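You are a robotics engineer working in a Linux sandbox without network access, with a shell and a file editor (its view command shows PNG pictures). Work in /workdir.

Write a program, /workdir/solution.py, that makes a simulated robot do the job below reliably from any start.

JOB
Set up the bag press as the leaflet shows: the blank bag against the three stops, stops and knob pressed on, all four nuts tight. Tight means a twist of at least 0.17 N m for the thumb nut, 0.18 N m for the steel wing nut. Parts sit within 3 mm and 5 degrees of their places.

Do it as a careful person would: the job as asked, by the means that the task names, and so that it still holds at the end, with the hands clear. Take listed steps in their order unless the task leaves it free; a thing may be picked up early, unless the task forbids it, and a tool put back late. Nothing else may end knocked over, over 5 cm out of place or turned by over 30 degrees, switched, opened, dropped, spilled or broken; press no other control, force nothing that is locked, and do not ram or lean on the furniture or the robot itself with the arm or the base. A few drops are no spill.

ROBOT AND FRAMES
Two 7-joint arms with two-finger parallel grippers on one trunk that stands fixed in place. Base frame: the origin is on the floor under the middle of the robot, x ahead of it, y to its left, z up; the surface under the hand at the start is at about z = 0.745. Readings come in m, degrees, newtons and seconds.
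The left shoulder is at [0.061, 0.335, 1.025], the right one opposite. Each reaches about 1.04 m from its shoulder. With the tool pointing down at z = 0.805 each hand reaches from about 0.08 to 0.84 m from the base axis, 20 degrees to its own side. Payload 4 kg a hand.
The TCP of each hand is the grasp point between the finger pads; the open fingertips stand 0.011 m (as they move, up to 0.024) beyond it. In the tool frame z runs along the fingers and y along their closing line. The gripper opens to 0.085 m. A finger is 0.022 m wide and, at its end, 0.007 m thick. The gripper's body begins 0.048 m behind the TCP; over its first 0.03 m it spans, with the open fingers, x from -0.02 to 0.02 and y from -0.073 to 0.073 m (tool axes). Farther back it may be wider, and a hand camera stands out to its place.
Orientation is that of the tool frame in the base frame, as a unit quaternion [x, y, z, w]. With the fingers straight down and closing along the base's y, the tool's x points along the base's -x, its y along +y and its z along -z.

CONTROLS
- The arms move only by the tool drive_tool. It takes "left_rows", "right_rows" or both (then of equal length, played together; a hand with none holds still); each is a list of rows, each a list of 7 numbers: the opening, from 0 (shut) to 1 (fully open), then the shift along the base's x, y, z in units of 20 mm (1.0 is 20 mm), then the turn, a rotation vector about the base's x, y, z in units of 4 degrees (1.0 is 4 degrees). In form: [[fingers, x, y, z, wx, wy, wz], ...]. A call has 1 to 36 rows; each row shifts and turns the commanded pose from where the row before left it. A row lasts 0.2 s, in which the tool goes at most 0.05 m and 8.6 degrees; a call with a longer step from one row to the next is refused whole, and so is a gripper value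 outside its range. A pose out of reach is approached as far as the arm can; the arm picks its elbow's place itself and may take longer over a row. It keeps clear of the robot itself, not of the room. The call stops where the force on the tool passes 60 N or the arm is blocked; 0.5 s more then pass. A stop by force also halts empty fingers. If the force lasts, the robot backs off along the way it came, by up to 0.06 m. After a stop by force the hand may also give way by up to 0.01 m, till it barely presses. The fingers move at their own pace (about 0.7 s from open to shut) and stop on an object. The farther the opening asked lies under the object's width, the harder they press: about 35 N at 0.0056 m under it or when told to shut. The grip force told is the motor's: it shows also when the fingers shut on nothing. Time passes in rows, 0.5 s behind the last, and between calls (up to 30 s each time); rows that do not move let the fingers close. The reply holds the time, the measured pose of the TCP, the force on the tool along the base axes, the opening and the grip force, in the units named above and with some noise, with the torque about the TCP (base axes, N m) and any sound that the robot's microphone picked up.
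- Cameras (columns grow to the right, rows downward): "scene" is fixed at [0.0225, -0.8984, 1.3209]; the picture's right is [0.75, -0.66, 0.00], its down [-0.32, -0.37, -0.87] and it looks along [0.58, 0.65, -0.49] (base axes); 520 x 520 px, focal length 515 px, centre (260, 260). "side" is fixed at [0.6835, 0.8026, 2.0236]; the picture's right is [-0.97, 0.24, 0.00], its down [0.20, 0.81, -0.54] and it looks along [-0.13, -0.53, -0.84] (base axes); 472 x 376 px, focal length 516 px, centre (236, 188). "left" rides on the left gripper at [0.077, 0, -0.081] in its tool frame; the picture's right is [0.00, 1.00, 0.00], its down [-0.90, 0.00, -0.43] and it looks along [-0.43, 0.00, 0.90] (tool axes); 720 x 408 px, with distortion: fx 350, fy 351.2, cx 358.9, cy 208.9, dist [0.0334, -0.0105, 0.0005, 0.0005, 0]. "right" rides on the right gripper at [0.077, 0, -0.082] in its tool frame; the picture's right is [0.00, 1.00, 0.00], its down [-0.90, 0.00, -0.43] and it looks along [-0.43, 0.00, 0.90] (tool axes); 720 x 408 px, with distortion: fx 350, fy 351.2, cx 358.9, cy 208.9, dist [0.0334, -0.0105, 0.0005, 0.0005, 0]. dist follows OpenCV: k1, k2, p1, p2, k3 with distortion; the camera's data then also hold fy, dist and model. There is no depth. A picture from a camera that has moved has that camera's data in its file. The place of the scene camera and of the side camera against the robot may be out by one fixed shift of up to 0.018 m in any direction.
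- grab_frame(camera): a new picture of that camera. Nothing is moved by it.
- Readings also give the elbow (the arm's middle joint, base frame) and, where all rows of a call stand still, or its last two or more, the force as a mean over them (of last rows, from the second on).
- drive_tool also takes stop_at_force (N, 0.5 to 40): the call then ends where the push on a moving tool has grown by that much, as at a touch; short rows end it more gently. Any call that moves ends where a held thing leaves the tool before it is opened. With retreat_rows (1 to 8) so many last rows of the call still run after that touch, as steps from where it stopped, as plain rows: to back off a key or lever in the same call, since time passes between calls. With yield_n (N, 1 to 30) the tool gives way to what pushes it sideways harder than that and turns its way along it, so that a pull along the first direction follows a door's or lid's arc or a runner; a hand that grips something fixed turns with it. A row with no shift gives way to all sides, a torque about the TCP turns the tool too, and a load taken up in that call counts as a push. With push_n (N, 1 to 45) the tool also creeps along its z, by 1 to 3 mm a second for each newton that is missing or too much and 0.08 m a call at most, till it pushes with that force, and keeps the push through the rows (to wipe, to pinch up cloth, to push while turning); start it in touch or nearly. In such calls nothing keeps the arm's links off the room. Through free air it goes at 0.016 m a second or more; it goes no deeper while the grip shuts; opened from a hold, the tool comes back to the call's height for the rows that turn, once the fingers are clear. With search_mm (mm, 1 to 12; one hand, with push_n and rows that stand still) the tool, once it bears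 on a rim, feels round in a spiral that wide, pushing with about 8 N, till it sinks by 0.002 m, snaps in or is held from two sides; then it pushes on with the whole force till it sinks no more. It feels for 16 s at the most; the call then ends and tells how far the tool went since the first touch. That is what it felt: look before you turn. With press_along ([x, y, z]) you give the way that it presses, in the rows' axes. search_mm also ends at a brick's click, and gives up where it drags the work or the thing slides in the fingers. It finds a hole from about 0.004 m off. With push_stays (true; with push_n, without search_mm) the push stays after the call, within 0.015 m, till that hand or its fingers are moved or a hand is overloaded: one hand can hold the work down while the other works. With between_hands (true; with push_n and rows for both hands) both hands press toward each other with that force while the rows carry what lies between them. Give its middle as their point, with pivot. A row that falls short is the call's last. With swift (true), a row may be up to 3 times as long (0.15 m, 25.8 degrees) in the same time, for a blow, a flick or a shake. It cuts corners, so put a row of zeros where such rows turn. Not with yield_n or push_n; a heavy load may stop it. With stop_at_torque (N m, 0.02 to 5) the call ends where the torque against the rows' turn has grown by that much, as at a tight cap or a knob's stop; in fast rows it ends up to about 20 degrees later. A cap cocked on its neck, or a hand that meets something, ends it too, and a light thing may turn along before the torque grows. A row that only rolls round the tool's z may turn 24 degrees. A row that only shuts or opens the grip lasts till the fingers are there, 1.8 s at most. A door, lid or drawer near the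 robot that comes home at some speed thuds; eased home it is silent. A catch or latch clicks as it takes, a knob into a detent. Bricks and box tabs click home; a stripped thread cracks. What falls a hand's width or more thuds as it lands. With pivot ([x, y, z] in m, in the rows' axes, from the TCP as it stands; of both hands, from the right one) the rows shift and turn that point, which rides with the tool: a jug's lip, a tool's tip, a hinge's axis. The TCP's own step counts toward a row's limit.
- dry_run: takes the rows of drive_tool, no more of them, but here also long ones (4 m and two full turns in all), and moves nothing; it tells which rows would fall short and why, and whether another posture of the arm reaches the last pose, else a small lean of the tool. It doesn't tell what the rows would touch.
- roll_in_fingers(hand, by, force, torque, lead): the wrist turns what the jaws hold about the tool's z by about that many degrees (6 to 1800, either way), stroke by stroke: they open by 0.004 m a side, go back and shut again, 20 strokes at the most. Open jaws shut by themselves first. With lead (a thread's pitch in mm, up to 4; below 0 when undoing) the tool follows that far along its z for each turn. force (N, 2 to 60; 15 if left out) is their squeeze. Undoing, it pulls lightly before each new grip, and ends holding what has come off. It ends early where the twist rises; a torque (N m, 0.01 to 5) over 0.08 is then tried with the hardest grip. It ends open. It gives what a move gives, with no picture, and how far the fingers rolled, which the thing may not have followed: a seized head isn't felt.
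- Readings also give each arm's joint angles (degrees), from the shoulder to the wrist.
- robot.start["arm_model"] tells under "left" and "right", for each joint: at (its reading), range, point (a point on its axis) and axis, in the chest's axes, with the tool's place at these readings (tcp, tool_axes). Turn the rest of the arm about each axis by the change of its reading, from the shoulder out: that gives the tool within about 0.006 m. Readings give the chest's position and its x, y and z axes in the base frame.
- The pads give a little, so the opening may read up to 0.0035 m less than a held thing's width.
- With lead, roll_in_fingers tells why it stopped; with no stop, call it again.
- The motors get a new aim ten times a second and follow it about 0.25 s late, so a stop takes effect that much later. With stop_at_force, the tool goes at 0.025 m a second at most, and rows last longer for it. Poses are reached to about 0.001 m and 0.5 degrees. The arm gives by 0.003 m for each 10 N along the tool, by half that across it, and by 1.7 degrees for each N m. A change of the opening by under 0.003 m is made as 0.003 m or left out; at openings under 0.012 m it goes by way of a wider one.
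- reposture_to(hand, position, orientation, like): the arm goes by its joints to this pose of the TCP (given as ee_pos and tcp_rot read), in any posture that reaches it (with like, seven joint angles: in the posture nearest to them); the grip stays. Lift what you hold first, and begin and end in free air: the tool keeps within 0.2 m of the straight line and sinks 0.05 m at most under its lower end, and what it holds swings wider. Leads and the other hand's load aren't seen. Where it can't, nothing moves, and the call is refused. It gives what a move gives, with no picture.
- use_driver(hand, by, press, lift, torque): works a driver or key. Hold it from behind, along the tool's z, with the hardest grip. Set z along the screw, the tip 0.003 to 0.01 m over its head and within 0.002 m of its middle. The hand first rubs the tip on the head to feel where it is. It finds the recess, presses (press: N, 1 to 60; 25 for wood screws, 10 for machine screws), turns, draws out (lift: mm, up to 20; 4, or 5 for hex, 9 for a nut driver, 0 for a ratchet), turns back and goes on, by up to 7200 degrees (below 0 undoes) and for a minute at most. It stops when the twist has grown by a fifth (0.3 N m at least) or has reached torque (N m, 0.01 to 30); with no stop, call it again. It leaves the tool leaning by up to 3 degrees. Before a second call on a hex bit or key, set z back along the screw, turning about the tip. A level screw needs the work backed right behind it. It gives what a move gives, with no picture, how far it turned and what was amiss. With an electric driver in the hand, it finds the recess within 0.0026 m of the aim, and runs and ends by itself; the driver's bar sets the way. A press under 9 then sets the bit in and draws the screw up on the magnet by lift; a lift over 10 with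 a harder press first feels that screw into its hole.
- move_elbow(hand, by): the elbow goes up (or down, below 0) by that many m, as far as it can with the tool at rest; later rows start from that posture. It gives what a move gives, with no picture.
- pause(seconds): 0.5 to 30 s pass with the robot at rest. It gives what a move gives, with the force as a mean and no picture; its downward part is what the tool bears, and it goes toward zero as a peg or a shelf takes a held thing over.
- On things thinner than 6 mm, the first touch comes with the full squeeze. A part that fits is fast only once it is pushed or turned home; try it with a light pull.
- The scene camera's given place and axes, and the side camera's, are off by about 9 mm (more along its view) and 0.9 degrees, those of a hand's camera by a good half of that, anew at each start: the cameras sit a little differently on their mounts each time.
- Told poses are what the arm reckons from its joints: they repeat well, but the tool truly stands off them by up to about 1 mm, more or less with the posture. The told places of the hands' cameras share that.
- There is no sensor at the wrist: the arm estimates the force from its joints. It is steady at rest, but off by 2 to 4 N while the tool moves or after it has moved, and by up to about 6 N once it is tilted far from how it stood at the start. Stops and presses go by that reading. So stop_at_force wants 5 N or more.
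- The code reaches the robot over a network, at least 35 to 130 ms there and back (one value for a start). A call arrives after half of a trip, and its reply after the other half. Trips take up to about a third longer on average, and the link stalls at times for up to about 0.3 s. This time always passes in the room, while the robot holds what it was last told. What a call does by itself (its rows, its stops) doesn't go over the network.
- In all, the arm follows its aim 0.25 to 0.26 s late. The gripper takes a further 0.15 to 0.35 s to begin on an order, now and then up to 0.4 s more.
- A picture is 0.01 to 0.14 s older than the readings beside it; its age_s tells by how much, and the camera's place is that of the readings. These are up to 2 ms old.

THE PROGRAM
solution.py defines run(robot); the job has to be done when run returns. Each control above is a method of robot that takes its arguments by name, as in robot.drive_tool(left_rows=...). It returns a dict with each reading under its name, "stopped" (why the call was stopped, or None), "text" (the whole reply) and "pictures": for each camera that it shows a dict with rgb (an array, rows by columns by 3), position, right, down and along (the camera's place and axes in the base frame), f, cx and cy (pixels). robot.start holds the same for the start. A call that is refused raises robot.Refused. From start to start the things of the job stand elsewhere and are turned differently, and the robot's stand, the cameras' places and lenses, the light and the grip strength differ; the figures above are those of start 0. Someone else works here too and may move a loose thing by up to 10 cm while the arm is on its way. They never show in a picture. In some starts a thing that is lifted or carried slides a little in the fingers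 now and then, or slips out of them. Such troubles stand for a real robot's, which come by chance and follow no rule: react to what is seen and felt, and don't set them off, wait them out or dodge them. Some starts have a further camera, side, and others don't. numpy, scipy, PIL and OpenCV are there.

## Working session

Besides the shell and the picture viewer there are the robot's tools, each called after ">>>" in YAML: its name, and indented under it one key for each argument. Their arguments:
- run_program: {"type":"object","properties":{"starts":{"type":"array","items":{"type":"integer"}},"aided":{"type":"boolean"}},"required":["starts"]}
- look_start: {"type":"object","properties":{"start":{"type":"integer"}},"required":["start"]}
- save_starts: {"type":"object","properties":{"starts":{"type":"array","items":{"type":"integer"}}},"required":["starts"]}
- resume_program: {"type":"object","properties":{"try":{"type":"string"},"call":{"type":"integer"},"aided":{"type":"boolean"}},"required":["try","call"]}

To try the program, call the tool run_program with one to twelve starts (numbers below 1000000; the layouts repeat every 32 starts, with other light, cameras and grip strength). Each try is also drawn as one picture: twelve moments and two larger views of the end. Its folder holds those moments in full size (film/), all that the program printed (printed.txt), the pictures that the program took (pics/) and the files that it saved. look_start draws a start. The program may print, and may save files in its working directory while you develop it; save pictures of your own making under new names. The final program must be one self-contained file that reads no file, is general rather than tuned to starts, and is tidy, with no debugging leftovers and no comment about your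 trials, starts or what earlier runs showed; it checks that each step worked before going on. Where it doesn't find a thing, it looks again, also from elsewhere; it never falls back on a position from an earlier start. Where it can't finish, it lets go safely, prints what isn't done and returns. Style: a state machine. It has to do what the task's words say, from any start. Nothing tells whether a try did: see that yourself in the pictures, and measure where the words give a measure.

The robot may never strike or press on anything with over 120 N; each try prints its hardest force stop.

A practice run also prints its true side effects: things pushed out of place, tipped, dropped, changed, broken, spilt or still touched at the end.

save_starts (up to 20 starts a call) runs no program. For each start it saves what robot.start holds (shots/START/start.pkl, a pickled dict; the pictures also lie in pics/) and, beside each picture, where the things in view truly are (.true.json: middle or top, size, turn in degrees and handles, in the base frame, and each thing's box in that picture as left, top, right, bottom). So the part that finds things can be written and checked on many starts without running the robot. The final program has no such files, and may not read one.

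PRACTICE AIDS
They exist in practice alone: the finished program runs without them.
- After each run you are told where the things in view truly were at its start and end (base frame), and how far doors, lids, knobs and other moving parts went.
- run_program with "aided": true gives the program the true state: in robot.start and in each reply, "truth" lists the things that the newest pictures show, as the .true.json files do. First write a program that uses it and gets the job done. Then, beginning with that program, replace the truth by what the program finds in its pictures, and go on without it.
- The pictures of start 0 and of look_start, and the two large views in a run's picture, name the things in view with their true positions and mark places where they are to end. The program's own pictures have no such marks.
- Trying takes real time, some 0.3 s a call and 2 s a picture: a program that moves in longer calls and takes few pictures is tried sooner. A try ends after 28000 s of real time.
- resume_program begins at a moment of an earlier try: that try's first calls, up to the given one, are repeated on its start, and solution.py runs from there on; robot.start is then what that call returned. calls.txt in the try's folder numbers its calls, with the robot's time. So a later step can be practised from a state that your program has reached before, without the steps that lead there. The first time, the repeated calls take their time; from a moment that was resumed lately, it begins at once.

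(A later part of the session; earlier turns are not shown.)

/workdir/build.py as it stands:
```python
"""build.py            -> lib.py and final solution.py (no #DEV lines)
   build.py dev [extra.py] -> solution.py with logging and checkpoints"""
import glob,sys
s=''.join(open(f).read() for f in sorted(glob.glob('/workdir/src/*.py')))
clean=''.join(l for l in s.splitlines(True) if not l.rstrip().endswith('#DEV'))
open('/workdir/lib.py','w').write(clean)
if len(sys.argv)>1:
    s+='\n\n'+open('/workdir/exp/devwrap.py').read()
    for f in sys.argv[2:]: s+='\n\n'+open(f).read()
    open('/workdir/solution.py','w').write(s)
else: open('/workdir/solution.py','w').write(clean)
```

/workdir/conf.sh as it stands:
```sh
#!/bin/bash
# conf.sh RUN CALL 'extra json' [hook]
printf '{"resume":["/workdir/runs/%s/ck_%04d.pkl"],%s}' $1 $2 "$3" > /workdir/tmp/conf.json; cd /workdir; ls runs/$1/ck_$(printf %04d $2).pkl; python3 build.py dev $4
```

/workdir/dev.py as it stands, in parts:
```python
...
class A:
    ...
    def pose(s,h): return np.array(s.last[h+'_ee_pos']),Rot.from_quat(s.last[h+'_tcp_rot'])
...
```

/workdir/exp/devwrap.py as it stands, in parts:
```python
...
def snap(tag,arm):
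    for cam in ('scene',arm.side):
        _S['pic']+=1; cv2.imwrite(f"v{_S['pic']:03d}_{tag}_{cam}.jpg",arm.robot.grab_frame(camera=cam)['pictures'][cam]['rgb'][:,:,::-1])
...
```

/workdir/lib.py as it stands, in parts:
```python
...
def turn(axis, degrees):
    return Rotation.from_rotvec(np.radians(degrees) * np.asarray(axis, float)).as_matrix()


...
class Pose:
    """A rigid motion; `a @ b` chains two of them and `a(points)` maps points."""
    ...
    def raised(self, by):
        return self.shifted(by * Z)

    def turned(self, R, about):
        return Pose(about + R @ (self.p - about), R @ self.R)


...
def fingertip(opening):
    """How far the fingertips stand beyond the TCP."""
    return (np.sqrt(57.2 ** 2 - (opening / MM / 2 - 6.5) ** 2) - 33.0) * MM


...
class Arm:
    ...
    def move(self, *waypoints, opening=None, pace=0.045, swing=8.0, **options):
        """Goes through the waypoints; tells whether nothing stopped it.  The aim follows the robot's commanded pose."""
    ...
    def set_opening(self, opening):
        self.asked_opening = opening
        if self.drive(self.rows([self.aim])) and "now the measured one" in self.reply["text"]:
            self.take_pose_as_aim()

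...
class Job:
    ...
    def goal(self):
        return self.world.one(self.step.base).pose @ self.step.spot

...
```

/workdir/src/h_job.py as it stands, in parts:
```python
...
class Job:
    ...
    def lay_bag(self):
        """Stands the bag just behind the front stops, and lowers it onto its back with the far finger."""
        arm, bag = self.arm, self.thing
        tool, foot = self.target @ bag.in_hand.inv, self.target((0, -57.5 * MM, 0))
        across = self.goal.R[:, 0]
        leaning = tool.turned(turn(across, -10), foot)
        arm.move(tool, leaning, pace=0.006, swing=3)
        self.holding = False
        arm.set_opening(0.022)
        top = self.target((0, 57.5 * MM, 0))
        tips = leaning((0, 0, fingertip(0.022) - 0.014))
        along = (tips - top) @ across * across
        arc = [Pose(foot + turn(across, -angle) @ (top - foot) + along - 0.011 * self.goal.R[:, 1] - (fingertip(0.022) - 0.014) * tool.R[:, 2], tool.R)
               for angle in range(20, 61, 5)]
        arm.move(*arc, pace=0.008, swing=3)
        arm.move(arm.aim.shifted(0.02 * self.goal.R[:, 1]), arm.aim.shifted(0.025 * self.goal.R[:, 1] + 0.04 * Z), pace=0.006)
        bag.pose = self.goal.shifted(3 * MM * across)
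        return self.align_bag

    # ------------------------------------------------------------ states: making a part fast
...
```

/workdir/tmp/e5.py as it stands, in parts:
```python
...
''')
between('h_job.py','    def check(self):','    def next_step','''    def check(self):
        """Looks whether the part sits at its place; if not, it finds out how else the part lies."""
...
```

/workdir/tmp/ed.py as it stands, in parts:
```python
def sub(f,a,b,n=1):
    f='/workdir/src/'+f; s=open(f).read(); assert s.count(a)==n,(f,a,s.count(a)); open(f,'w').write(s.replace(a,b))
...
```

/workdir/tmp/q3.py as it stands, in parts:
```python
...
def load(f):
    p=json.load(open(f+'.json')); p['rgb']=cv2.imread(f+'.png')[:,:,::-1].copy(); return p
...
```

```bash
cd /workdir; ls runs/044_start285 | head -30; cat runs/044_start285/printed.txt; tail -20 runs/044_start285/calls.txt
```

```text
calls.txt
ck_0037.pkl
ck_0047.pkl
ck_0049.pkl
ck_0055.pkl
ck_0058.pkl
ck_0062.pkl
ck_0072.pkl
ck_0074.pkl
ck_0080.pkl
ck_0083.pkl
ck_0087.pkl
ck_0097.pkl
ck_0099.pkl
ck_0104.pkl
ck_0107.pkl
ck_0111.pkl
ck_0122.pkl
ck_0124.pkl
ck_0129.pkl
ck_0133.pkl
ck_0143.pkl
ck_0145.pkl
ck_0151.pkl
ck_0155.pkl
ck_0166.pkl
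ck_0168.pkl
ck_0180.pkl
ck_0184.pkl
ck_0194.pkl
The bag press is set up.
left 0 t 503 real 749 calls 253
234 459.3 s drive_tool
235 461.0 s drive_tool
236 462.4 s drive_tool
237 463.6 s drive_tool
238 465.2 s drive_tool
239 466.2 s drive_tool
240 468.3 s drive_tool
241 485.5 s drive_tool
242 486.5 s drive_tool
243 487.5 s drive_tool
244 488.8 s drive_tool
245 490.5 s drive_tool
246 490.9 s grab_frame
247 492.1 s drive_tool
248 492.5 s grab_frame
249 495.9 s drive_tool
250 496.3 s grab_frame
251 497.4 s drive_tool
252 497.8 s grab_frame
253 503.1 s drive_tool
```

>>> resume_program:
  try: "044_start285"
  call: 253

```text
start 285: the program ran to its end; ended at 505 s after 1 calls; force stops 0; side effects: none; picture: runs/048_start285/film.png
truly, at the start (base frame, m): screen rest middle [0.441, -0.493, 0.765], turned 73.0 degrees; screen rest middle [0.666, -0.206, 0.765], turned -91.0 degrees; hinge block middle [0.596, -0.487, 0.764], turned -132.0 degrees; hinge block middle [0.585, -0.274, 0.764], turned 19.0 degrees; hinge bar middle [0.638, 0.282, 0.776], turned -90.0 degrees; hinge keeper middle [0.597, -0.361, 0.758], turned -179.0 degrees; hinge keeper middle [0.674, -0.477, 0.758], turned 180.0 degrees; flat paper bag middle [0.704, 0.29, 0.815], turned -90.0 degrees; small printing screen middle [0.477, 0.342, 0.768], turned 15.0 degrees; clamp jaw middle [0.529, -0.382, 0.759], turned -90.0 degrees; clamp jaw middle [0.529, -0.444, 0.759], turned -90.0 degrees; small squeegee middle [0.783, -0.387, 0.787], turned -113.0 degrees; register stop middle [0.374, -0.235, 0.763], turned 171.0 degrees; register stop middle [0.375, -0.296, 0.763], turned 122.0 degrees; register stop middle [0.383, -0.364, 0.763], turned -152.0 degrees; thumb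 nut middle [0.467, -0.245, 0.762], turned -90.0 degrees
truly, at the end (base frame, m): screen rest middle [0.441, -0.493, 0.765], turned 73.0 degrees; screen rest middle [0.666, -0.206, 0.765], turned -91.0 degrees; hinge block middle [0.665, -0.148, 0.782], turned -90.0 degrees; hinge block middle [0.665, 0.089, 0.782], turned -93.0 degrees; hinge bar middle [0.638, -0.029, 0.794], turned -90.0 degrees; hinge keeper middle [0.597, -0.361, 0.758], turned -179.0 degrees; hinge keeper middle [0.674, -0.477, 0.758], turned 180.0 degrees; flat paper bag middle [0.545, -0.048, 0.773], turned -90.0 degrees; small printing screen middle [0.477, 0.342, 0.768], turned 15.0 degrees; clamp jaw middle [0.529, -0.382, 0.759], turned -90.0 degrees; clamp jaw middle [0.529, -0.444, 0.759], turned -90.0 degrees; small squeegee middle [0.408, -0.031, 0.807], turned -90.0 degrees; register stop middle [0.547, 0.105, 0.781], turned -120.0 degrees; register stop middle [0.478, 0.092, 0.781], turned -138.0 degrees; register stop middle [0.478, -0.152, 0.781], turned -172.0 degrees; thumb nut middle [0.467, -0.245, 0.762], turned -90.0 degrees
```

```bash
cd /workdir; cat > exp/lay.py <<'E'
def HOOK(job):
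    def lay(self):
        arm, bag = self.arm, self.thing
        tool, foot = self.target @ bag.in_hand.inv, self.target((0, -57.5 * MM, 0))
        across = self.goal.R[:, 0]
        leaning = tool.turned(turn(across, -10), foot)
        dz=CONF['dz']*MM
        arm.move(tool.raised(dz), leaning.raised(dz), pace=0.006, swing=3)
        print('lowered',(arm.pose.p-arm.aim.p)/MM,arm.force); snap('low',arm)
        return None
    Job.lay_bag=lay
E
./conf.sh 044_start285 194 '"real":300,"troubles":1,"keep_steps":1,"dz":-3' exp/lay.py
```

```text
runs/044_start285/ck_0194.pkl
```

>>> resume_program:
  try: "044_start285"
  call: 194

```text
start 285: the program ran to its end; ended at 383 s after 4 calls; force stops 0; side effects: press bag is still touched; picture: runs/049_start285/film.png
truly, at the start (base frame, m): screen rest middle [0.441, -0.493, 0.765], turned 73.0 degrees; screen rest middle [0.666, -0.206, 0.765], turned -91.0 degrees; hinge block middle [0.596, -0.487, 0.764], turned -132.0 degrees; hinge block middle [0.585, -0.274, 0.764], turned 19.0 degrees; hinge bar middle [0.638, 0.282, 0.776], turned -90.0 degrees; hinge keeper middle [0.597, -0.361, 0.758], turned -179.0 degrees; hinge keeper middle [0.674, -0.477, 0.758], turned 180.0 degrees; flat paper bag middle [0.704, 0.29, 0.815], turned -90.0 degrees; small printing screen middle [0.477, 0.342, 0.768], turned 15.0 degrees; clamp jaw middle [0.529, -0.382, 0.759], turned -90.0 degrees; clamp jaw middle [0.529, -0.444, 0.759], turned -90.0 degrees; small squeegee middle [0.783, -0.387, 0.787], turned -113.0 degrees; register stop middle [0.374, -0.235, 0.763], turned 171.0 degrees; register stop middle [0.375, -0.296, 0.763], turned 122.0 degrees; register stop middle [0.383,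 -0.364, 0.763], turned -152.0 degrees; thumb nut middle [0.467, -0.245, 0.762], turned -90.0 degrees
truly, at the end (base frame, m): screen rest middle [0.441, -0.493, 0.765], turned 73.0 degrees; screen rest middle [0.666, -0.206, 0.765], turned -91.0 degrees; hinge block middle [0.665, -0.148, 0.782], turned -90.0 degrees; hinge block middle [0.665, 0.089, 0.782], turned -93.0 degrees; hinge bar middle [0.638, -0.029, 0.794], turned -90.0 degrees; hinge keeper middle [0.597, -0.361, 0.758], turned -179.0 degrees; hinge keeper middle [0.674, -0.477, 0.758], turned 180.0 degrees; flat paper bag middle [0.504, -0.051, 0.829], turned -90.0 degrees; small printing screen middle [0.477, 0.342, 0.768], turned 15.0 degrees; clamp jaw middle [0.529, -0.382, 0.759], turned -90.0 degrees; clamp jaw middle [0.529, -0.444, 0.759], turned -90.0 degrees; small squeegee middle [0.783, -0.387, 0.787], turned -113.0 degrees; register stop middle [0.547, 0.105, 0.781], turned -120.0 degrees; register stop middle [0.478, -0.152, 0.781], turned -172.0 degrees; thumb nut middle [0.467, -0.245, 0.762], turned -90.0 degrees; thumb nut middle [0.467, -0.303, 0.762], turned -90.0 degrees
lowered [0.00229924 0.27016785 1.30869629] [0.3 1.9 4.3]
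left 2 t 383 real 11 calls 198
```

```bash
cd /workdir; ./conf.sh 044_start285 194 '"real":300,"troubles":1,"keep_steps":1,"dz":0' exp/lay.py
```

```text
runs/044_start285/ck_0194.pkl
```

>>> resume_program:
  try: "044_start285"
  call: 194

```text
start 285: the program ran to its end; ended at 383 s after 4 calls; force stops 0; side effects: press bag is still touched; picture: runs/050_start285/film.png
truly, at the start (base frame, m): screen rest middle [0.441, -0.493, 0.765], turned 73.0 degrees; screen rest middle [0.666, -0.206, 0.765], turned -91.0 degrees; hinge block middle [0.596, -0.487, 0.764], turned -132.0 degrees; hinge block middle [0.585, -0.274, 0.764], turned 19.0 degrees; hinge bar middle [0.638, 0.282, 0.776], turned -90.0 degrees; hinge keeper middle [0.597, -0.361, 0.758], turned -179.0 degrees; hinge keeper middle [0.674, -0.477, 0.758], turned 180.0 degrees; flat paper bag middle [0.704, 0.29, 0.815], turned -90.0 degrees; small printing screen middle [0.477, 0.342, 0.768], turned 15.0 degrees; clamp jaw middle [0.529, -0.382, 0.759], turned -90.0 degrees; clamp jaw middle [0.529, -0.444, 0.759], turned -90.0 degrees; small squeegee middle [0.783, -0.387, 0.787], turned -113.0 degrees; register stop middle [0.374, -0.235, 0.763], turned 171.0 degrees; register stop middle [0.375, -0.296, 0.763], turned 122.0 degrees; register stop middle [0.383, -0.364, 0.763], turned -152.0 degrees; thumb nut middle [0.467, -0.245, 0.762], turned -90.0 degrees
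truly, at the end (base frame, m): screen rest middle [0.441, -0.493, 0.765], turned 73.0 degrees; screen rest middle [0.666, -0.206, 0.765], turned -91.0 degrees; hinge block middle [0.665, -0.148, 0.782], turned -90.0 degrees; hinge block middle [0.665, 0.089, 0.782], turned -93.0 degrees; hinge bar middle [0.638, -0.029, 0.794], turned -90.0 degrees; hinge keeper middle [0.597, -0.361, 0.758], turned -179.0 degrees; hinge keeper middle [0.674, -0.477, 0.758], turned 180.0 degrees; flat paper bag middle [0.503, -0.052, 0.831], turned -90.0 degrees; small printing screen middle [0.477, 0.342, 0.768], turned 15.0 degrees; clamp jaw middle [0.529, -0.382, 0.759], turned -90.0 degrees; clamp jaw middle [0.529, -0.444, 0.759], turned -90.0 degrees; small squeegee middle [0.783, -0.387, 0.787], turned -113.0 degrees; register stop middle [0.547, 0.105, 0.781], turned -120.0 degrees; register stop middle [0.478, -0.152, 0.781], turned -172.0 degrees; thumb nut middle [0.467, -0.245, 0.762], turned -90.0 degrees; thumb nut middle [0.467, -0.303, 0.762], turned -90.0 degrees
lowered [-0.89770076 -0.52983215  0.00869629] [0.2 0.1 0.7]
left 2 t 383 real 10 calls 198
```

```bash
cd /workdir; ./conf.sh 044_start285 194 '"real":300,"troubles":1,"keep_steps":1,"dz":-14' exp/lay.py
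```

```text
runs/044_start285/ck_0194.pkl
```

>>> resume_program:
  try: "044_start285"
  call: 194

```text
start 285: the program ran to its end; ended at 384 s after 4 calls; force stops 0; side effects: press bag broken; press bag is still touched; picture: runs/051_start285/film.png
truly, at the start (base frame, m): screen rest middle [0.441, -0.493, 0.765], turned 73.0 degrees; screen rest middle [0.666, -0.206, 0.765], turned -91.0 degrees; hinge block middle [0.596, -0.487, 0.764], turned -132.0 degrees; hinge block middle [0.585, -0.274, 0.764], turned 19.0 degrees; hinge bar middle [0.638, 0.282, 0.776], turned -90.0 degrees; hinge keeper middle [0.597, -0.361, 0.758], turned -179.0 degrees; hinge keeper middle [0.674, -0.477, 0.758], turned 180.0 degrees; flat paper bag middle [0.704, 0.29, 0.815], turned -90.0 degrees; small printing screen middle [0.477, 0.342, 0.768], turned 15.0 degrees; clamp jaw middle [0.529, -0.382, 0.759], turned -90.0 degrees; clamp jaw middle [0.529, -0.444, 0.759], turned -90.0 degrees; small squeegee middle [0.783, -0.387, 0.787], turned -113.0 degrees; register stop middle [0.374, -0.235, 0.763], turned 171.0 degrees; register stop middle [0.375, -0.296, 0.763], turned 122.0 degrees; register stop middle [0.383, -0.364, 0.763], turned -152.0 degrees; thumb nut middle [0.467, -0.245, 0.762], turned -90.0 degrees
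truly, at the end (base frame, m): screen rest middle [0.441, -0.493, 0.765], turned 73.0 degrees; screen rest middle [0.666, -0.206, 0.765], turned -91.0 degrees; hinge block middle [0.665, -0.148, 0.782], turned -90.0 degrees; hinge block middle [0.665, 0.089, 0.782], turned -93.0 degrees; hinge bar middle [0.638, -0.029, 0.794], turned -90.0 degrees; hinge keeper middle [0.597, -0.361, 0.758], turned -179.0 degrees; hinge keeper middle [0.674, -0.477, 0.758], turned 180.0 degrees; flat paper bag middle [0.506, -0.052, 0.829], turned -90.0 degrees; small printing screen middle [0.477, 0.342, 0.768], turned 15.0 degrees; clamp jaw middle [0.529, -0.382, 0.759], turned -90.0 degrees; clamp jaw middle [0.529, -0.444, 0.759], turned -90.0 degrees; small squeegee middle [0.783, -0.387, 0.787], turned -113.0 degrees; register stop middle [0.547, 0.105, 0.781], turned -120.0 degrees; register stop middle [0.478, -0.152, 0.781], turned -172.0 degrees; thumb nut middle [0.467, -0.245, 0.762], turned -90.0 degrees; thumb nut middle [0.467, -0.303, 0.762], turned -90.0 degrees
lowered [ 2.10229924 -0.82983215 12.10869629] [ 0.8  1.5 17.6]
left 2 t 383 real 12 calls 198
```

```bash
cd /workdir; cat tmp/ed.py; cat > tmp/e1.py <<'E'
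from ed import *
sub('h_job.py','''        """Stands the bag just behind the front stops, and lowers it onto its back with the far finger."""
        arm, bag = self.arm, self.thing
        tool, foot = self.target @ bag.in_hand.inv, self.target((0, -57.5 * MM, 0))
        across = self.goal.R[:, 0]
        leaning = tool.turned(turn(across, -10), foot)
        arm.move(tool, leaning, pace=0.006, swing=3)
        self.holding = False
        arm.set_opening(0.022)
        top = self.target((0, 57.5 * MM, 0))
        tips = leaning((0, 0, fingertip(0.022) - 0.014))
        along = (tips - top) @ across * across
''','''        """Stands the bag just behind the front stops, and lowers it onto its back with the far finger.

        The bag buckles under less than a force stop feels, so it goes down in short steps till the hand lags.
        """
        arm, bag = self.arm, self.thing
        tool, foot, top = self.target @ bag.in_hand.inv, *self.target(np.outer((-57.5, 57.5), Y) * MM)
        across = self.goal.R[:, 0]
        for rise in np.arange(18, -1, -2) * MM:
            arm.move(tool.raised(rise), pace=0.006)
            log("lower", rise / MM, (arm.pose.p - arm.aim.p) / MM, arm.force)  #DEV
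            if arm.pose.p[2] - arm.aim.p[2] > 2 * MM:
                rise = arm.pose.p[2] - tool.p[2] + MM
                break
        arm.move(tool.raised(rise), tool.raised(rise).turned(turn(across, -10), foot), pace=0.006, swing=3)
        self.holding = False
        arm.set_opening(0.022)
        along = (tool.p - top) @ across * across
''')
E
cd tmp; python3 e1.py; cd ..; grep -n -B12 -A25 "no way" runs/044_start288/log.txt | cut -c1-250 | head -90
```

```text
def sub(f,a,b,n=1):
    f='/workdir/src/'+f; s=open(f).read(); assert s.count(a)==n,(f,a,s.count(a)); open(f,'w').write(s.replace(a,b))
def between(f,a,b,new):
    f='/workdir/src/'+f; s=open(f).read(); assert s.count(a)==1,(f,a,s.count(a)); i=s.index(a); j=s.index(b,i+1) if b else len(s); open(f,'w').write(s[:i]+new+s[j:])
210-inspect squeegee #276 t542 v45 right
211-   move_elbow 0.142
212-   inspect squeegee ([-3.1 -1.165 -3.6] [0.655 0.174 0.805] -51.8 89.9 0.912)
213-plan squeegee #282 t556 v46 left
214-   transfer left final 7.5 w 17.2 pick [0.654 0.244 0.811] -89.2 [-69.9 -0.923 0] put [0.458 -0.034 0.842] -90.4 [20.0 -0.124 0]
215-grasp squeegee #282 t556 v46 left
216-   go failed False None [0.004 0.086 -0.085]
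217-   reposture_to None
218-   go failed False None [0.233 -0.091 -0.269]
219-   reposture_to None
220-   go failed False None [0.233 -0.091 -0.269]
221-   reposture_to None
222:   TROUBLE the arm found no way
223-recover squeegee #288 t571 v46 left
224-choose squeegee #288 t571 v46 left
225-inspect squeegee #288 t571 v46 left
226-   inspect squeegee ([0.146 0.121 0.13] [0.655 0.174 0.805] -62.9 89.9 0.872)
227-plan squeegee #292 t577 v47 left
228-   transfer left final 8.0 w 17.2 pick [0.654 0.239 0.851] 90.9 [-69.9 -0.957 0] put [0.459 0.017 0.837] -90.4 [-20.0 0.124 0]
229-grasp squeegee #292 t577 v47 left
230-   pregrasp [0.254 -0.164 0] [-0 -0 -0.04] (52.1 62.9) 0.79
231-   gripped 0.018 0.017 [0.321 -0.116 -0.162]
232-carry squeegee #298 t600 v48 left
233-   move_elbow 0.023
234-   held ([-0.059 -0.022 0] [-0.002 0 -0]) ([-5.5 -0.053 0.179] [-0.017 -4.1 -0.006]) (0.306 0.588)
235-   base [-0.056 -0.58 0.001] 0.695
236-seat squeegee #301 t608 v50 left
237-   lead [-0.036 0.001 -0.105] [1 1.8 -0.9]
238-   TROUBLE it meets something on its way in
239-recover squeegee #305 t614 v50 left
240-set_down squeegee #306 t616 v50 left
241-   set down [-0.198 -0.556 1.988] stopped in row 4 (left hand): the force on the tool changed by as much as was asked; the commanded pose now lies on the row's line, as far along as the tool got
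242-choose squeegee #310 t624 v50 left
243-track_plate squeegee #310 t624 v50 left
244-   plate [0.404 0.451 0] -0.03 (1.1)
245-choose squeegee #314 t628 v50 left
246-inspect squeegee #314 t628 v50 left
247-   inspect squeegee ([0.609 2.3 -6.1] [0.498 0.195 0.75] -60.2 0.986 1.024)
```

```bash
cd /workdir; cat src/g_plan.py
```

```text
# ---------------------------------------------------------------- planning ways and looks

SIGHT = np.array([-np.sin(np.radians(19)), 0, np.cos(np.radians(19))])


def route(world, arm, goal, load=None):
    """Waypoints from the arm's aim to the goal that keep the hand and its load clear of everything, or None."""
    hand = hand_boxes(max(arm.opening, arm.asked_opening), min(arm.opening, arm.asked_opening))

    def clearance(pose):
        if load is None:
            return world.clearance(hand, pose)
        return min(world.clearance(hand, pose, load), world.clearance(load.shape.boxes, pose @ load.in_hand, load))

    def above(pose, z, back):
        p = np.r_[pose.p[:2] + back * unit(arm.shoulder + 0.3 * X - pose.p)[:2], max(z, pose.p[2])]
        return Pose(p, pose.R)

    start = arm.aim
    ends = [(end.p, clearance(end)) for end in (start, goal)]
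    ways = [[goal]] + [[above(start, z, back), above(goal, z, back), goal]
                       for z in (0.84, 0.87, 0.91, 0.96, 1.02, 1.08) for back in (0, 0.06, 0.15)]
    for enough, way in itertools.product((min(0.018, 0.005 + 0.08 * distance(start, goal)), 0.005), ways):
        poses = [pose for pose, _ in arm.course(way, 0.015, 6)]
        spans = arm.posture(np.array([pose.p for pose in poses]), np.array([pose.R for pose in poses]))[0]
        if 0.25 < spans.min() and spans.max() < 0.73 and all(
                clearance(pose) >= min(enough, *(gap - MM + 0.2 * np.linalg.norm(pose.p - p) for p, gap in ends)) for pose in poses):
            return way
    return None


def viewpoint(world, arm, target, span, yaw=None, *but, along=Z):
    """A pose of the tool from which its camera sees the target, or None: about this far off, with this yaw, along this line."""
    options = []
    for new_yaw, tip, more in itertools.product(range(-180, 180, 15), (-20, -10, 0, 10, 20), (0, 0.04, 0.1)):
        for away in (0, 12, 24, 36):
            outward = np.cross(unit((target - arm.shoulder) * (1, 1, 0)), Z)
            R = turn(outward, away) @ turn(Z, new_yaw) @ turn(Y, -tip) @ DOWN
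            turned = abs(wrap(new_yaw - (arm.yaw if yaw is None else yaw))) / (150 if yaw is None else 20)
            options.append((target - R @ (CAMERA_PLACE + (span + more) * SIGHT), R, turned + abs(tip) / 30 + away / 15 + more / 0.04))
    p, R, cost = map(np.array, zip(*options))
    cost += arm.strain(p, R) + 5 * ramp(np.abs(R @ SIGHT @ along), 0.6, 0.25)
    around = target + box(-12, 12, -12, 12, 0, 5) * MM
    for i in np.argsort(cost)[:min(400, np.isfinite(cost).sum())]:
        pose = Pose(p[i], R[i])
        if world.clearance(hand_boxes(FULL_OPENING), pose, enough=0.03) >= 0.025 and not any(
                thing.shape.hides(thing.pose.inv(around), thing.pose.inv(pose(CAMERA_PLACE))).any()
                for thing in world.others(*but) if thing.shape.radius > 0.05 and thing.shape.gaps(thing.pose.inv([target]))[0] > 0.02):
            return pose
    return None


# ---------------------------------------------------------------- planning grasps

PLAY = 5 * MM
HOVER = 0.05
DEAREST_TRANSFER = 25
# Ways to open the fingers round a thing, the roomiest first: play on each side, shift along the closing line, and a cost.
GAPES = [(PLAY, 0, 0), (3 * MM, 0, 0.7), (3.5 * MM, 2 * MM, 1.5), (3.5 * MM, -2 * MM, 1.5)]


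def footing(kind, grasps, pose, level, easy_lean):
    """By grasp and by the thing's symmetry: what the tool's lean costs; infinite where the hand would meet this level."""
    p, R = grasps.at([pose @ same for same in kind.same])
    lean = np.degrees(np.arccos(np.clip(-R[..., 2, 2], -1, 1)))
    cost = np.where((lean < 2.6 * easy_lean) & (np.abs(R[..., 2, 1]) < 0.5), (lean / easy_lean) ** 2, np.inf)
    for width in np.unique(grasps.width):
        chosen = np.isfinite(cost) & (grasps.width == width)[:, None]
        heights = p[chosen][:, 2:] + R[chosen][:, 2] @ box_corners(hand_boxes(width + 2 * PLAY, width)).T - level
        cost[chosen] += np.where((heights[:, :48].min(1) > 1.4 * MM) & (heights[:, 48:].min(1) > 8 * MM), 0, np.inf)
    return cost


def way_out(tool):
    """The direction nearest to upward in which the fingers can leave what lies between them."""
    return unit(Z - tool.R[:, 1] * tool.R[2, 1])


def roomiest_gape(world, tool, width, *but):
    """How the fingers can open at this pose and leave it: (play, shift, cost), with an infinite cost if they cannot."""
    for play, shift, cost in GAPES:
        boxes, pose = hand_boxes(width + 2 * play, width), tool.shifted(shift * tool.R[:, 1])
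        body = world.clearance(boxes[6:], pose, *but) - 4 * MM
        if body < -2 * MM:
            break
        gap = min(body, world.clearance(boxes[:6], pose, *but))
        if gap > 0.7 * MM:
            gap = min(gap, *(world.clearance(boxes, pose.shifted(rise * way_out(pose)), *but) for rise in (0.012, 0.03)))
        if gap > 0.7 * MM:
            return play, shift, cost + ramp(gap, 4 * MM, MM)
    return 0.0, 0.0, np.inf


def steadiness(kind, resting):
    """How steadily the thing stands like this: the width of its foot against its height."""
    corners = resting(kind.shape.corners)
    foot = corners[corners[:, 2] < 0.3 * MM, :2]
    return min(np.ptp(foot @ turn(Z, yaw)[:2, 0]) for yaw in range(0, 180, 10)) / corners[:, 2].max()


class End:
    """One end of a transfer: what each grasp costs an arm with the thing at this pose."""

    def __init__(self, world, arm, thing, grasps, pose, cost, rise=HOVER):
        self.world, self.arm, self.thing, self.grasps = world, arm, thing, grasps
        self.poses = [pose @ same for same in thing.kind.same]
        self.cost, self.gapes = cost.copy(), {}
        rows, columns = np.nonzero(np.isfinite(cost))
        rotations = np.array([pose.R for pose in self.poses])[columns]
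        p = np.array([pose.p for pose in self.poses])[columns] + np.einsum("nij,nj->ni", rotations, grasps.p[rows])
        R = rotations @ grasps.R[rows]
        self.cost[rows, columns] += np.maximum(arm.strain(p, R), arm.strain(p + rise * Z, R))

    def best(self, grasp):
        """The thing's pose that suits the grasp best, with the fingers' play and shift there."""
        column = self.cost[grasp].argmin()
        return self.poses[column], *self.gapes[grasp, column]

    def check(self, grasp):
        """Charges the grasp for how near the hand comes to other things; tells whether that was known already."""
        column = self.cost[grasp].argmin()
        if (grasp, column) in self.gapes:
            return True
        tool = self.poses[column] @ self.grasps[grasp]
        *self.gapes[grasp, column], cost = roomiest_gape(self.world, tool, self.grasps.width[grasp], self.thing)
        self.cost[grasp, column] += cost
        return False


@dataclasses.dataclass
class Transfer:
    """How an arm takes a thing from one pose to another; `take` and `hold` are the tool's poses in the thing's frame."""
    arm: Arm
    start: Pose
    goal: Pose
    take: Pose
    hold: Pose
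    width: float
    first_opening: float
    last_opening: float
    cost: float
    final: bool = True
    rough: bool = False


def grasp_costs(start, goal):
    return start.grasps.cost + start.cost.min(1) + goal.cost.min(1)


def cheapest_transfer(start, goal, limit=np.inf):
    """The cheapest transfer between two ends of one arm, or None if there is none under the limit."""
    while True:
        total = grasp_costs(start, goal)
        grasp = total.argmin()
        if total[grasp] >= limit:
            return None
        if start.check(grasp) and goal.check(grasp):
            (first, play, shift), (last, last_play, last_shift) = start.best(grasp), goal.best(grasp)
            width = goal.grasps.width[grasp]
            return Transfer(start.arm, first, last, start.grasps[grasp] @ Pose(shift * Y), goal.grasps[grasp], width,
                            start.grasps.width[grasp] + 2 * play, width + 2 * (last_play - abs(last_shift)), total[grasp])


def turns_of(kind, resting, step):
    """The resting in all its distinct turns about the upright."""
    period = 360 // sum(angle_between(same.R @ resting.R[2], resting.R[2]) < 1 for same in kind.same)
    return [placed(yaw=yaw) @ resting for yaw in range(0, period, step)]


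def cheapest_between(starts, goals, limit):
    """The cheapest transfer by any arm between two poses of a thing, or None if there is none under the limit."""
    chosen = None
    for start, goal in zip(starts, goals):
        chosen = cheapest_transfer(start, goal, chosen.cost if chosen else limit) or chosen
    return chosen


def first_of_chain(stages, toll):
    """The first transfer of the cheapest chain from the first stage to the last, or None.

    Links count at their least possible cost till they are on the best chain; only then is the room for the hand checked.
    """
    costs = np.array([[end.cost.min(1) for end in stage] for stage in stages])
    grasps, known = stages[-1][0].grasps, {}
    links = np.array([(grasps.cost + cost + costs).min((1, 2)) for cost in costs])
    for _ in range(200):
        before = dijkstra(np.where(links < DEAREST_TRANSFER, links + toll, np.inf), indices=0, return_predecessors=True)[1]
        chain = [len(stages) - 1]
        while chain[0] > 0:
            chain.insert(0, before[chain[0]])
        if chain[0] < 0:
            return None
        a, b = next((link for link in itertools.pairwise(chain) if link not in known), (None, None))
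        if a is None:
            return dataclasses.replace(known[0, chain[1]], final=len(chain) == 2)
        transfer = cheapest_between(stages[a], stages[b], links[a, b] + 2)
        if transfer:
            known[a, b] = transfer
        links[a, b] = transfer.cost if transfer else links[a, b] + 2
        for i in (a, b):
            costs[i] = [end.cost.min(1) for end in stages[i]]
            links[i] = links[:, i] = np.maximum(links[i], (grasps.cost + costs[i] + costs).min((1, 2)))
    return None


def plan_transfer(world, arms, thing, goal, entry, toll):
    """The next transfer on the thing's cheapest way to the goal; every setting down on the way costs the toll."""
    kind = thing.kind
    start_footing = footing(kind, kind.takes, thing.pose, thing.pose(thing.shape.corners)[:, 2].min(), 30)
    goal_footing = footing(kind, kind.holds, goal, PLATE_LEVEL, 15)
    starts = [End(world, arm, thing, kind.takes, thing.pose, start_footing + bias) for arm, bias in arms.items()]
    goals = [End(world, arm, thing, kind.holds, goal, goal_footing, entry + 0.02) for arm in arms]
    direct = cheapest_between(starts, goals, DEAREST_TRANSFER if kind is BAG else toll + 1)
    if direct or kind is BAG:
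        return direct
    spots, stages = world.free_spots(thing, [thing.place, (0.5, 0)] + [arm.easy_spot for arm in arms]), []
    for resting in kind.restings:
        stand = footing(kind, kind.holds, resting, 0, 30) + 1.5 * ramp(steadiness(kind, resting), 0.3, 0.05)
        poses = [way.shifted(spot) for way in turns_of(kind, resting, 30) for spot in spots if np.isfinite(stand).any()]
        stages += [[End(world, arm, thing, kind.holds, pose, stand) for arm in arms] for pose in poses if world.has_room(thing, pose)]
    return first_of_chain([starts] + stages + [goals], toll)


def plan_moving_aside(world, arms, thing):
    """A transfer that sets the thing down on a free spot, lying as it does now; or None."""
    kind, resting, transfers = thing.kind, nearest_resting(thing.kind, thing.pose)[0], []
    start_footing = footing(kind, kind.takes, thing.pose, thing.pose(thing.shape.corners)[:, 2].min(), 30)
    stand = footing(kind, kind.holds, resting, 0, 30)
    for arm, bias in arms.items():
        start = End(world, arm, thing, kind.takes, thing.pose, start_footing + bias)
        spot = world.free_spots(thing, [arm.easy_spot], MAT_LEVEL)[0]
        transfers += [cheapest_transfer(start, End(world, arm, thing, kind.holds, way.shifted(spot), stand), 12)
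                      for way in turns_of(kind, resting, 30) if world.has_room(thing, way.shifted(spot))]
    return min((dataclasses.replace(transfer, final=False) for transfer in transfers if transfer), key=lambda it: it.cost, default=None)


def rough_grips(thing):
    """All level closing lines across the thing, whatever its faces, and across the bar's studs: (cost, the tool's pose, the width)."""
    points = thing.pose(thing.shape.points)
    for part in [points] + [thing.pose(stud * MM) for stud in BAR_PINS if thing.kind is BAR]:
        low, size = part.min(0), np.ptp(part, axis=0)
        for yaw, lean in itertools.product(range(0, 360, 15), (0, 15, -15, 20, -20, 30, -30, 45, -45)):
            R = turn(Z, yaw) @ turn(Y, lean) @ DOWN
            for share, ahead in itertools.product((0.15, 0.35, 0.5, 0.6, 0.72)[:5 if part is points else 3], (-12, -6, 0, 6, 12)):
                tips = low + size * (0.5, 0.5, share) + ahead * MM * unit(R[:, 0] * (1, 1, 0)) + 6 * MM * abs(R[2, 0]) * Z
                local = (points - tips) @ R
                across = local[(np.abs(local[:, 0]) < 11 * MM) & (local[:, 2] < -MM), 1]
                width = np.ptp(across) if len(across) > 5 else 0
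                if 5 * MM < width < 0.07:
                    tool = Pose(tips + R @ (0, across.min() + width / 2, -fingertip(width)), R)
                    yield abs(ahead) / 6 + 3 * share + abs(lean) / 30 + width / 0.02 + 2 * (part is not points), tool, width


def plan_rough_transfer(world, arms, thing):
    """For a thing that no proper grasp reaches: a transfer that carries it, as it lies, to a freer spot; or None."""
    grips, options, goals = list(rough_grips(thing)), [], {}
    p, R = np.reshape([tool.p for _, tool, _ in grips], (-1, 3)), np.reshape([tool.R for _, tool, _ in grips], (-1, 3, 3))
    foot = np.r_[thing.place[:2], thing.pose(thing.shape.corners)[:, 2].min()]
    for arm, bias in arms.items():
        strains = np.maximum(arm.strain(p, R), arm.strain(p + HOVER * Z, R))
        options += [(cost + bias + strain, arm, tool, width) for (cost, tool, width), strain in zip(grips, strains) if strain < np.inf]
        spot = world.free_spots(thing, [arm.easy_spot], PLATE_LEVEL if thing.kind is BAR else MAT_LEVEL)[0]
        ways = [thing.pose.turned(turn(Z, yaw), foot).shifted(spot - foot) for yaw in sorted(range(-120, 121, 15), key=abs)]
        goals[arm] = [way for way in ways if distance(way, thing.pose) > 0.05 and world.has_room(thing, way)]
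    for cost, arm, tool, width in sorted(options, key=lambda option: option[0]):
        if box_gaps(tool.inv(thing.pose(thing.shape.points)), hand_boxes(width + 2 * PLAY)).min() > 2 * MM:
            (play, shift, extra), hold = roomiest_gape(world, tool, width, thing), thing.pose.inv @ tool
            for goal in goals[arm] * bool(extra < np.inf):
                put = goal @ hold
                if arm.strain(put.p, put.R) < 2 and roomiest_gape(world, put, width, thing)[0] == PLAY:
                    return Transfer(arm, thing.pose, goal, hold @ Pose(shift * Y), hold, width, width + 2 * play, width + 2 * PLAY,
                                    cost + extra, False, True)
    return None


def plan_righting(world, arms, nut):
    """For a wing nut that lies flat: a transfer by its wing tips that stands it up so far that it drops onto its foot; or None.

    The fingers brush the ground with their corners; the lower a wing tip lies, the less they may lean.
    """
    tips = nut.pose(np.array([(-19.7, 0, 18), (19.7, 0, 18)]) * MM)
    width, floor = np.linalg.norm((tips[1] - tips[0])[:2]), world.ground(tips)[tips[:, 2].argmin()]
    across = unit((tips[1] - tips[0]) * (1, 1, 0))
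    ahead = np.cross(Z, across) * np.sign(np.cross(Z, across) @ nut.pose.R[:, 2])
    height, options = tips[:, 2].min() + 1.6 * MM - floor, []
    for arm, bias in arms.items():
        spots = world.free_spots(nut, [nut.place, arm.easy_spot], MAT_LEVEL)
        for lean, short, spot, yaw in itertools.product((6, 10, 14, 20, 26, 32), (0, 8, 16, 20, 24), spots, range(-150, 181, 30)):
            R = turn(Z, heading(ahead)) @ turn(Y, lean) @ DOWN
            tool = Pose(np.r_[tips.mean(0)[:2], floor - MM] + 3 * MM * ahead - R @ (11 * MM, 0, fingertip(width)), R)
            overlap, swing = (3 * MM * ahead - height * Z) @ R[:, 2], nut.pose.tilt - short
            goal = Pose(R=turn(Z, yaw) @ turn(np.cross(ahead, Z), swing) @ nut.pose.R)
            goal = goal.shifted(spot - goal(nut.shape.corners)[:, 2].min() * Z)
            put = goal @ nut.pose.inv @ tool
            options.append((bias + 12 * ramp(overlap, 4 * MM, 0) + (lean / 30) ** 2 + (short / 16) ** 2 + ((swing - lean) / 58) ** 4
                            + abs(yaw) / 180 + np.linalg.norm(spot - nut.place) / 0.3
                            + arm.strain(tool.p, tool.R) + arm.strain(put.p, put.R), arm, tool, goal))
    for cost, arm, tool, goal in sorted((option for option in options if option[0] < np.inf), key=lambda option: option[0])[:300]:
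        (play, shift, extra), hold = roomiest_gape(world, tool.raised(4 * MM), width, nut), nut.pose.inv @ tool
        if extra < np.inf and roomiest_gape(world, goal @ hold, width, nut)[0] == PLAY:
            return Transfer(arm, nut.pose, goal, hold @ Pose(shift * Y), hold, width, width + 2 * play, width + 2 * PLAY, cost + extra, False)
    return None


def plan_putting_aside(world, arm, thing):
    """A pose in which the arm can set down the thing as it now holds it, or None."""
    options = []
    hand = hand_boxes(arm.opening + 2 * PLAY, arm.opening)
    for spot, resting, same, yaw in itertools.product(world.free_spots(thing, [thing.place, arm.easy_spot]),
                                                      thing.kind.restings, thing.kind.same, range(0, 360, 30)):
        pose = placed(*spot, yaw) @ resting @ same
        tool = pose @ thing.in_hand.inv
        lean = angle_between(tool.R[:, 2], -Z)
        if lean < 70:
            options.append((lean / 20 + np.linalg.norm(spot - thing.place) / 0.2 + arm.strain(tool.p, tool.R), pose))
    for cost, pose in sorted(options, key=lambda option: option[0]):
        if np.isfinite(cost) and world.has_room(thing, pose) and world.clearance(hand, pose @ thing.in_hand.inv, thing) > 0.3 * MM:
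            return pose
    return None


# ---------------------------------------------------------------- planning presses and strokes

def fingertip_stance(world, arms, point, *but, reach=np.zeros(3)):
    """An arm and a pose at which its shut fingertips stand on the point, or None; they can go on by `reach`, flat side first."""
    options, yaws = [], heading(reach) + np.array([90, -90]) if reach.any() else range(0, 360, 15)
    for (arm, bias), yaw, lean in itertools.product(arms.items(), yaws, (0, 12, -12, 22, -22, 32, -32, 42, -42)):
        R = turn(Z, yaw) @ turn(Y, lean) @ DOWN
        corner = np.array([6.35 * MM * np.sign(-R[2, 0]) * (lean != 0), 0, fingertip(0) - 4.65 * MM])
        p = point + 4.65 * MM * Z - R @ corner
        strain = arm.strain(np.array([p, p + reach, p + 0.03 * Z]), np.array([R] * 3)).max()
        options.append((bias + strain + (lean / 22) ** 2 + abs(wrap(yaw - arm.yaw)) / 360, arm, Pose(p, R)))
    for cost, arm, pose in sorted(options, key=lambda option: option[0]):
        if np.isfinite(cost) and all(world.clearance(hand_boxes(0), pose.shifted(shift + 4 * MM * Z), *but) > 3 * MM
                                     for shift in (0 * reach, reach)):
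            return arm, pose
    return None


def hover_pose(world, arm, thing, tool, landmarks):
    """A pose near this one of the tool from which its camera sees most of the landmarks past the held thing."""
    ahead = unit(tool.R[:, 0] * (1, 1, 0))
    hand, options = hand_boxes(arm.opening), [(0.0, tool)]
    for (back, aside), rise in itertools.product(((0.05, 0), (0.03, 0), (0, 0), (0.02, 0.07), (0.02, -0.07), (-0.04, 0.05), (-0.04, -0.05)),
                                                 (0, 0.03, 0.07)):
        pose = tool.shifted(-back * ahead + aside * np.cross(Z, ahead) + rise * Z)
        held, eye = pose @ thing.in_hand, pose(CAMERA_PLACE)
        if arm.strain(pose.p, pose.R) < np.inf and min(world.clearance(hand, pose, thing), world.clearance(thing.shape.boxes, held, thing)) > 0.01:
            sight = pose.inv(landmarks) - CAMERA_PLACE
            shown = (np.abs(np.degrees(np.arctan2(-sight[:, 0], sight[:, 2])) - 25) < 27) & (np.abs(sight[:, 1]) < 0.9 * sight[:, 2])
            for shape, at in ((thing.shape, held), (finger_shape(round(arm.opening / MM)), pose)):
                shown &= ~shape.hides(at.inv(landmarks), at.inv(eye), 3 * MM)
            options.append(((shown * unit(eye - landmarks)[:, 2] / np.linalg.norm(sight, axis=1)).sum(), pose))
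    return max(options, key=lambda option: option[0])[1]


class Strokes:
    """The tool's poses round a nut, by their yaw; the lean either turns with the nut or stays toward the shoulder."""

    def __init__(self, world, arm, nut, height, opening, lean, carried):
        self.arm, self.lean, self.carried = arm, lean, carried
        self.tips, self.reach = nut.pose.p + height * Z, fingertip(0.022)
        self.outward = unit((nut.pose.p - arm.shoulder) * (1, 1, 0))
        yaws = heading(self.outward) + np.arange(-160, 161, 10)
        poses = [self.at(yaw) for yaw in yaws]
        free = [arm.strain(pose.p, pose.R) < 2.6 and arm.posture(pose.p + 0.035 * Z, pose.R)[0] < 0.7295 and abs(arm.winding(pose, yaw)) < 166
                and world.clearance(hand_boxes(opening), pose, nut) > 2 * MM for pose, yaw in zip(poses, yaws)]
        runs = [[yaw for _, yaw in run] for ok, run in itertools.groupby(zip(free, yaws), key=lambda pair: pair[0]) if ok]
        run = max(runs, key=len, default=[0])
        self.last, self.first = run[0], run[-1]

    def at(self, yaw, rise=0.0):
        if self.carried:
            R = turn(Z, yaw) @ turn(Y, self.lean) @ DOWN
        else:
            R = turn(np.cross(self.outward, Z), self.lean) @ turn(Z, yaw) @ DOWN
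        return Pose(self.tips + rise * Z - self.reach * R[:, 2], R)

    def sweep(self, start, end, rise, gently=False, **options):
        """Turns the tool from one yaw to another."""
        step = 8 if gently or self.carried and self.lean else 20
        yaws = np.linspace(start, end, 2 + int(abs(end - start) / step))
        self.arm.move(self.at(start, rise)) if distance(self.arm.aim, self.at(start, rise)) > 0.2 * MM else None
        return self.arm.move(*[self.at(yaw, rise) for yaw in yaws[1:]], swing=step + 0.3, **options)


def plan_strokes(world, arms, nut, height, opening, carried):
    """The widest and least leaning strokes that an arm can make round the nut, or None."""
    leans = (0, -10, -16, -22, -28, 22) if carried else (0, 4, 8, 12, 16)
    enough = 60 if carried else 230
    options = []
    for (arm, bias), lean in itertools.product(arms.items(), leans):
        strokes = Strokes(world, arm, nut, height, opening, lean, carried)
        if strokes.first - strokes.last >= enough:
            options.append((bias + abs(lean) / 6 + 300 / (strokes.first - strokes.last), strokes))
    return min(options, key=lambda option: option[0], default=(0, None))[1]
```

```bash
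cd /workdir; grep -n "squeegee" runs/044_start288/log.txt | head -5 | cut -c1-200; sed -n 205,275p runs/044_start288/log.txt | cut -c1-200; python3 - <<'E'
import json,glob
for f in glob.glob('/workdir/shots/0/pics/*scene*.true.json'):
    for t in json.load(open(f)) if isinstance(json.load(open(f)),list) else json.load(open(f))['things']:
        if 'squee' in str(t): print(t)
E
ls runs/044_start288 | grep -v "^ck\|^v0"
```

```text
10:      squeegee [503.0 130.4 -9.6] 30.6 90.3 0.746
197:choose squeegee #259 t500 v42 left
198:inspect squeegee #259 t500 v42 left
199:   inspect squeegee ([1.054 -3.1 -6.1] [0.71 -0.507 0.756] 33.3 90.3 0.991)
200:plan squeegee #264 t512 v43 right
carry squeegee #270 t529 v44 right
   held ([-1.596 -0.001 -0.001] [0 0 -0.001]) ([-3.0 -0.087 0.378] [0.007 -0.94 -0.002]) (0.34 0.489)
set_down squeegee #272 t536 v45 right
   set down [-0.309 0.069 -1.049] None
choose squeegee #276 t542 v45 right
inspect squeegee #276 t542 v45 right
   move_elbow 0.142
   inspect squeegee ([-3.1 -1.165 -3.6] [0.655 0.174 0.805] -51.8 89.9 0.912)
plan squeegee #282 t556 v46 left
   transfer left final 7.5 w 17.2 pick [0.654 0.244 0.811] -89.2 [-69.9 -0.923 0] put [0.458 -0.034 0.842] -90.4 [20.0 -0.124 0]
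grasp squeegee #282 t556 v46 left
   go failed False None [0.004 0.086 -0.085]
   reposture_to None
   go failed False None [0.233 -0.091 -0.269]
   reposture_to None
   go failed False None [0.233 -0.091 -0.269]
   reposture_to None
   TROUBLE the arm found no way
recover squeegee #288 t571 v46 left
choose squeegee #288 t571 v46 left
inspect squeegee #288 t571 v46 left
   inspect squeegee ([0.146 0.121 0.13] [0.655 0.174 0.805] -62.9 89.9 0.872)
plan squeegee #292 t577 v47 left
   transfer left final 8.0 w 17.2 pick [0.654 0.239 0.851] 90.9 [-69.9 -0.957 0] put [0.459 0.017 0.837] -90.4 [-20.0 0.124 0]
grasp squeegee #292 t577 v47 left
   pregrasp [0.254 -0.164 0] [-0 -0 -0.04] (52.1 62.9) 0.79
   gripped 0.018 0.017 [0.321 -0.116 -0.162]
carry squeegee #298 t600 v48 left
   move_elbow 0.023
   held ([-0.059 -0.022 0] [-0.002 0 -0]) ([-5.5 -0.053 0.179] [-0.017 -4.1 -0.006]) (0.306 0.588)
   base [-0.056 -0.58 0.001] 0.695
seat squeegee #301 t608 v50 left
   lead [-0.036 0.001 -0.105] [1 1.8 -0.9]
   TROUBLE it meets something on its way in
recover squeegee #305 t614 v50 left
set_down squeegee #306 t616 v50 left
   set down [-0.198 -0.556 1.988] stopped in row 4 (left hand): the force on the tool changed by as much as was asked; the commanded pose now lies on the row's line, as far along as the tool got
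choose squeegee #310 t624 v50 left
track_plate squeegee #310 t624 v50 left
   plate [0.404 0.451 0] -0.03 (1.1)
choose squeegee #314 t628 v50 left
inspect squeegee #314 t628 v50 left
   inspect squeegee ([0.609 2.3 -6.1] [0.498 0.195 0.75] -60.2 0.986 1.024)
plan squeegee #318 t633 v51 left
   transfer left final 0.016 w 17.2 pick [0.498 0.193 0.821] -60.2 [0.929 -0.333 0] put [0.459 -0.029 0.843] -90.4 [-0 -0 0]
grasp squeegee #318 t633 v51 left
   pregrasp [0.013 -0.037 0] [-0 0 -0.066] (82.3 165.9) 0.487
   gripped 0.018 0.017 [-0.206 -0.924 -0.25]
carry squeegee #324 t648 v52 left
   held ([-0.766 0.015 -0] [0.002 0.002 0.001]) ([-1.565 -0.013 -0.777] [-0.005 0.785 -0.016]) (0.415 0.537)
   base [-0.24 -0.999 0.001] 0.67
seat squeegee #326 t651 v54 left
   lead [-0.266 -0.264 -0.038] [0.1 2.1 0.3]
   lead [-0.066 -0.064 -0.338] [0.5 1.7 -0.7]
   lead [0.268 1.236 0.362] [-0.2 5.7 1.8]
   lead [0.429 0.747 0.388] [0.4 6.2 3.1]
   lead [-0.383 -0.153 0.088] [1.2 3.4 1.2]
   MISS [-0.083 -0.953 3.9] [0.403 0.078 0.026] [0.3 0.7 4.4] 
   seat [-0.083 -0.953 -2.1] [0.403 0.078 0.026] [0.3 0.7 4.4] 
fasten squeegee #336 t665 v54 left
check squeegee #336 t665 v54 left
   in place [0.675 -0.627 -1.009] [0.559 -0.385 0.001] 0.684 0.948
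recheck_bag  #340 t668 v55 left
align_bag bag #340 t668 v55 left
   bag [-1.239 -0.02 -0.017] -0.048 1.307
choose  #344 t674 v56 left
finish  #344 t674 v56 left
{'name': 'small squeegee', 'centre': [0.729, -0.536, 0.759], 'size': [0.112, 0.018, 0.066], 'yaw': -147.0, 'tilt': 90, 'foot_top_z': [0.745, 0.772], 'box': [397, 316, 439, 368]}
calls.txt
film
film.png
log.txt
pics
printed.txt
solution.py
```

```bash
cd /workdir; cat > exp/lay.py <<'E'
def HOOK(job):
    job.thing.in_hand=Pose(np.array([0,0,-CONF['dz']*MM]))@job.thing.in_hand
E
./conf.sh 044_start285 194 '"real":300,"troubles":1,"keep_steps":1,"dz":10,"until":1' exp/lay.py
```

```text
runs/044_start285/ck_0194.pkl
```

>>> resume_program:
  try: "044_start285"
  call: 194

```text
start 285: the program ran to its end; ended at 431 s after 32 calls; force stops 0; side effects: none; picture: runs/052_start285/film.png
truly, at the start (base frame, m): screen rest middle [0.441, -0.493, 0.765], turned 73.0 degrees; screen rest middle [0.666, -0.206, 0.765], turned -91.0 degrees; hinge block middle [0.596, -0.487, 0.764], turned -132.0 degrees; hinge block middle [0.585, -0.274, 0.764], turned 19.0 degrees; hinge bar middle [0.638, 0.282, 0.776], turned -90.0 degrees; hinge keeper middle [0.597, -0.361, 0.758], turned -179.0 degrees; hinge keeper middle [0.674, -0.477, 0.758], turned 180.0 degrees; flat paper bag middle [0.704, 0.29, 0.815], turned -90.0 degrees; small printing screen middle [0.477, 0.342, 0.768], turned 15.0 degrees; clamp jaw middle [0.529, -0.382, 0.759], turned -90.0 degrees; clamp jaw middle [0.529, -0.444, 0.759], turned -90.0 degrees; small squeegee middle [0.783, -0.387, 0.787], turned -113.0 degrees; register stop middle [0.374, -0.235, 0.763], turned 171.0 degrees; register stop middle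 [0.375, -0.296, 0.763], turned 122.0 degrees; register stop middle [0.383, -0.364, 0.763], turned -152.0 degrees; thumb nut middle [0.467, -0.245, 0.762], turned -90.0 degrees
truly, at the end (base frame, m): screen rest middle [0.441, -0.493, 0.765], turned 73.0 degrees; screen rest middle [0.666, -0.206, 0.765], turned -91.0 degrees; hinge block middle [0.665, -0.148, 0.782], turned -90.0 degrees; hinge block middle [0.665, 0.089, 0.782], turned -93.0 degrees; hinge bar middle [0.638, -0.029, 0.794], turned -90.0 degrees; hinge keeper middle [0.597, -0.361, 0.758], turned -179.0 degrees; hinge keeper middle [0.674, -0.477, 0.758], turned 180.0 degrees; flat paper bag middle [0.545, -0.048, 0.773], turned -90.0 degrees; small printing screen middle [0.477, 0.342, 0.768], turned 15.0 degrees; clamp jaw middle [0.529, -0.382, 0.759], turned -90.0 degrees; clamp jaw middle [0.529, -0.444, 0.759], turned -90.0 degrees; small squeegee middle [0.783, -0.387, 0.787], turned -113.0 degrees; register stop middle [0.547, 0.105, 0.781], turned -120.0 degrees; register stop middle [0.478, 0.092, 0.781], turned -138.0 degrees; register stop middle [0.478, -0.152, 0.781], turned -172.0 degrees; thumb nut middle [0.467, -0.245, 0.762], turned -90.0 degrees
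left 1 t 431 real 64 calls 226
```

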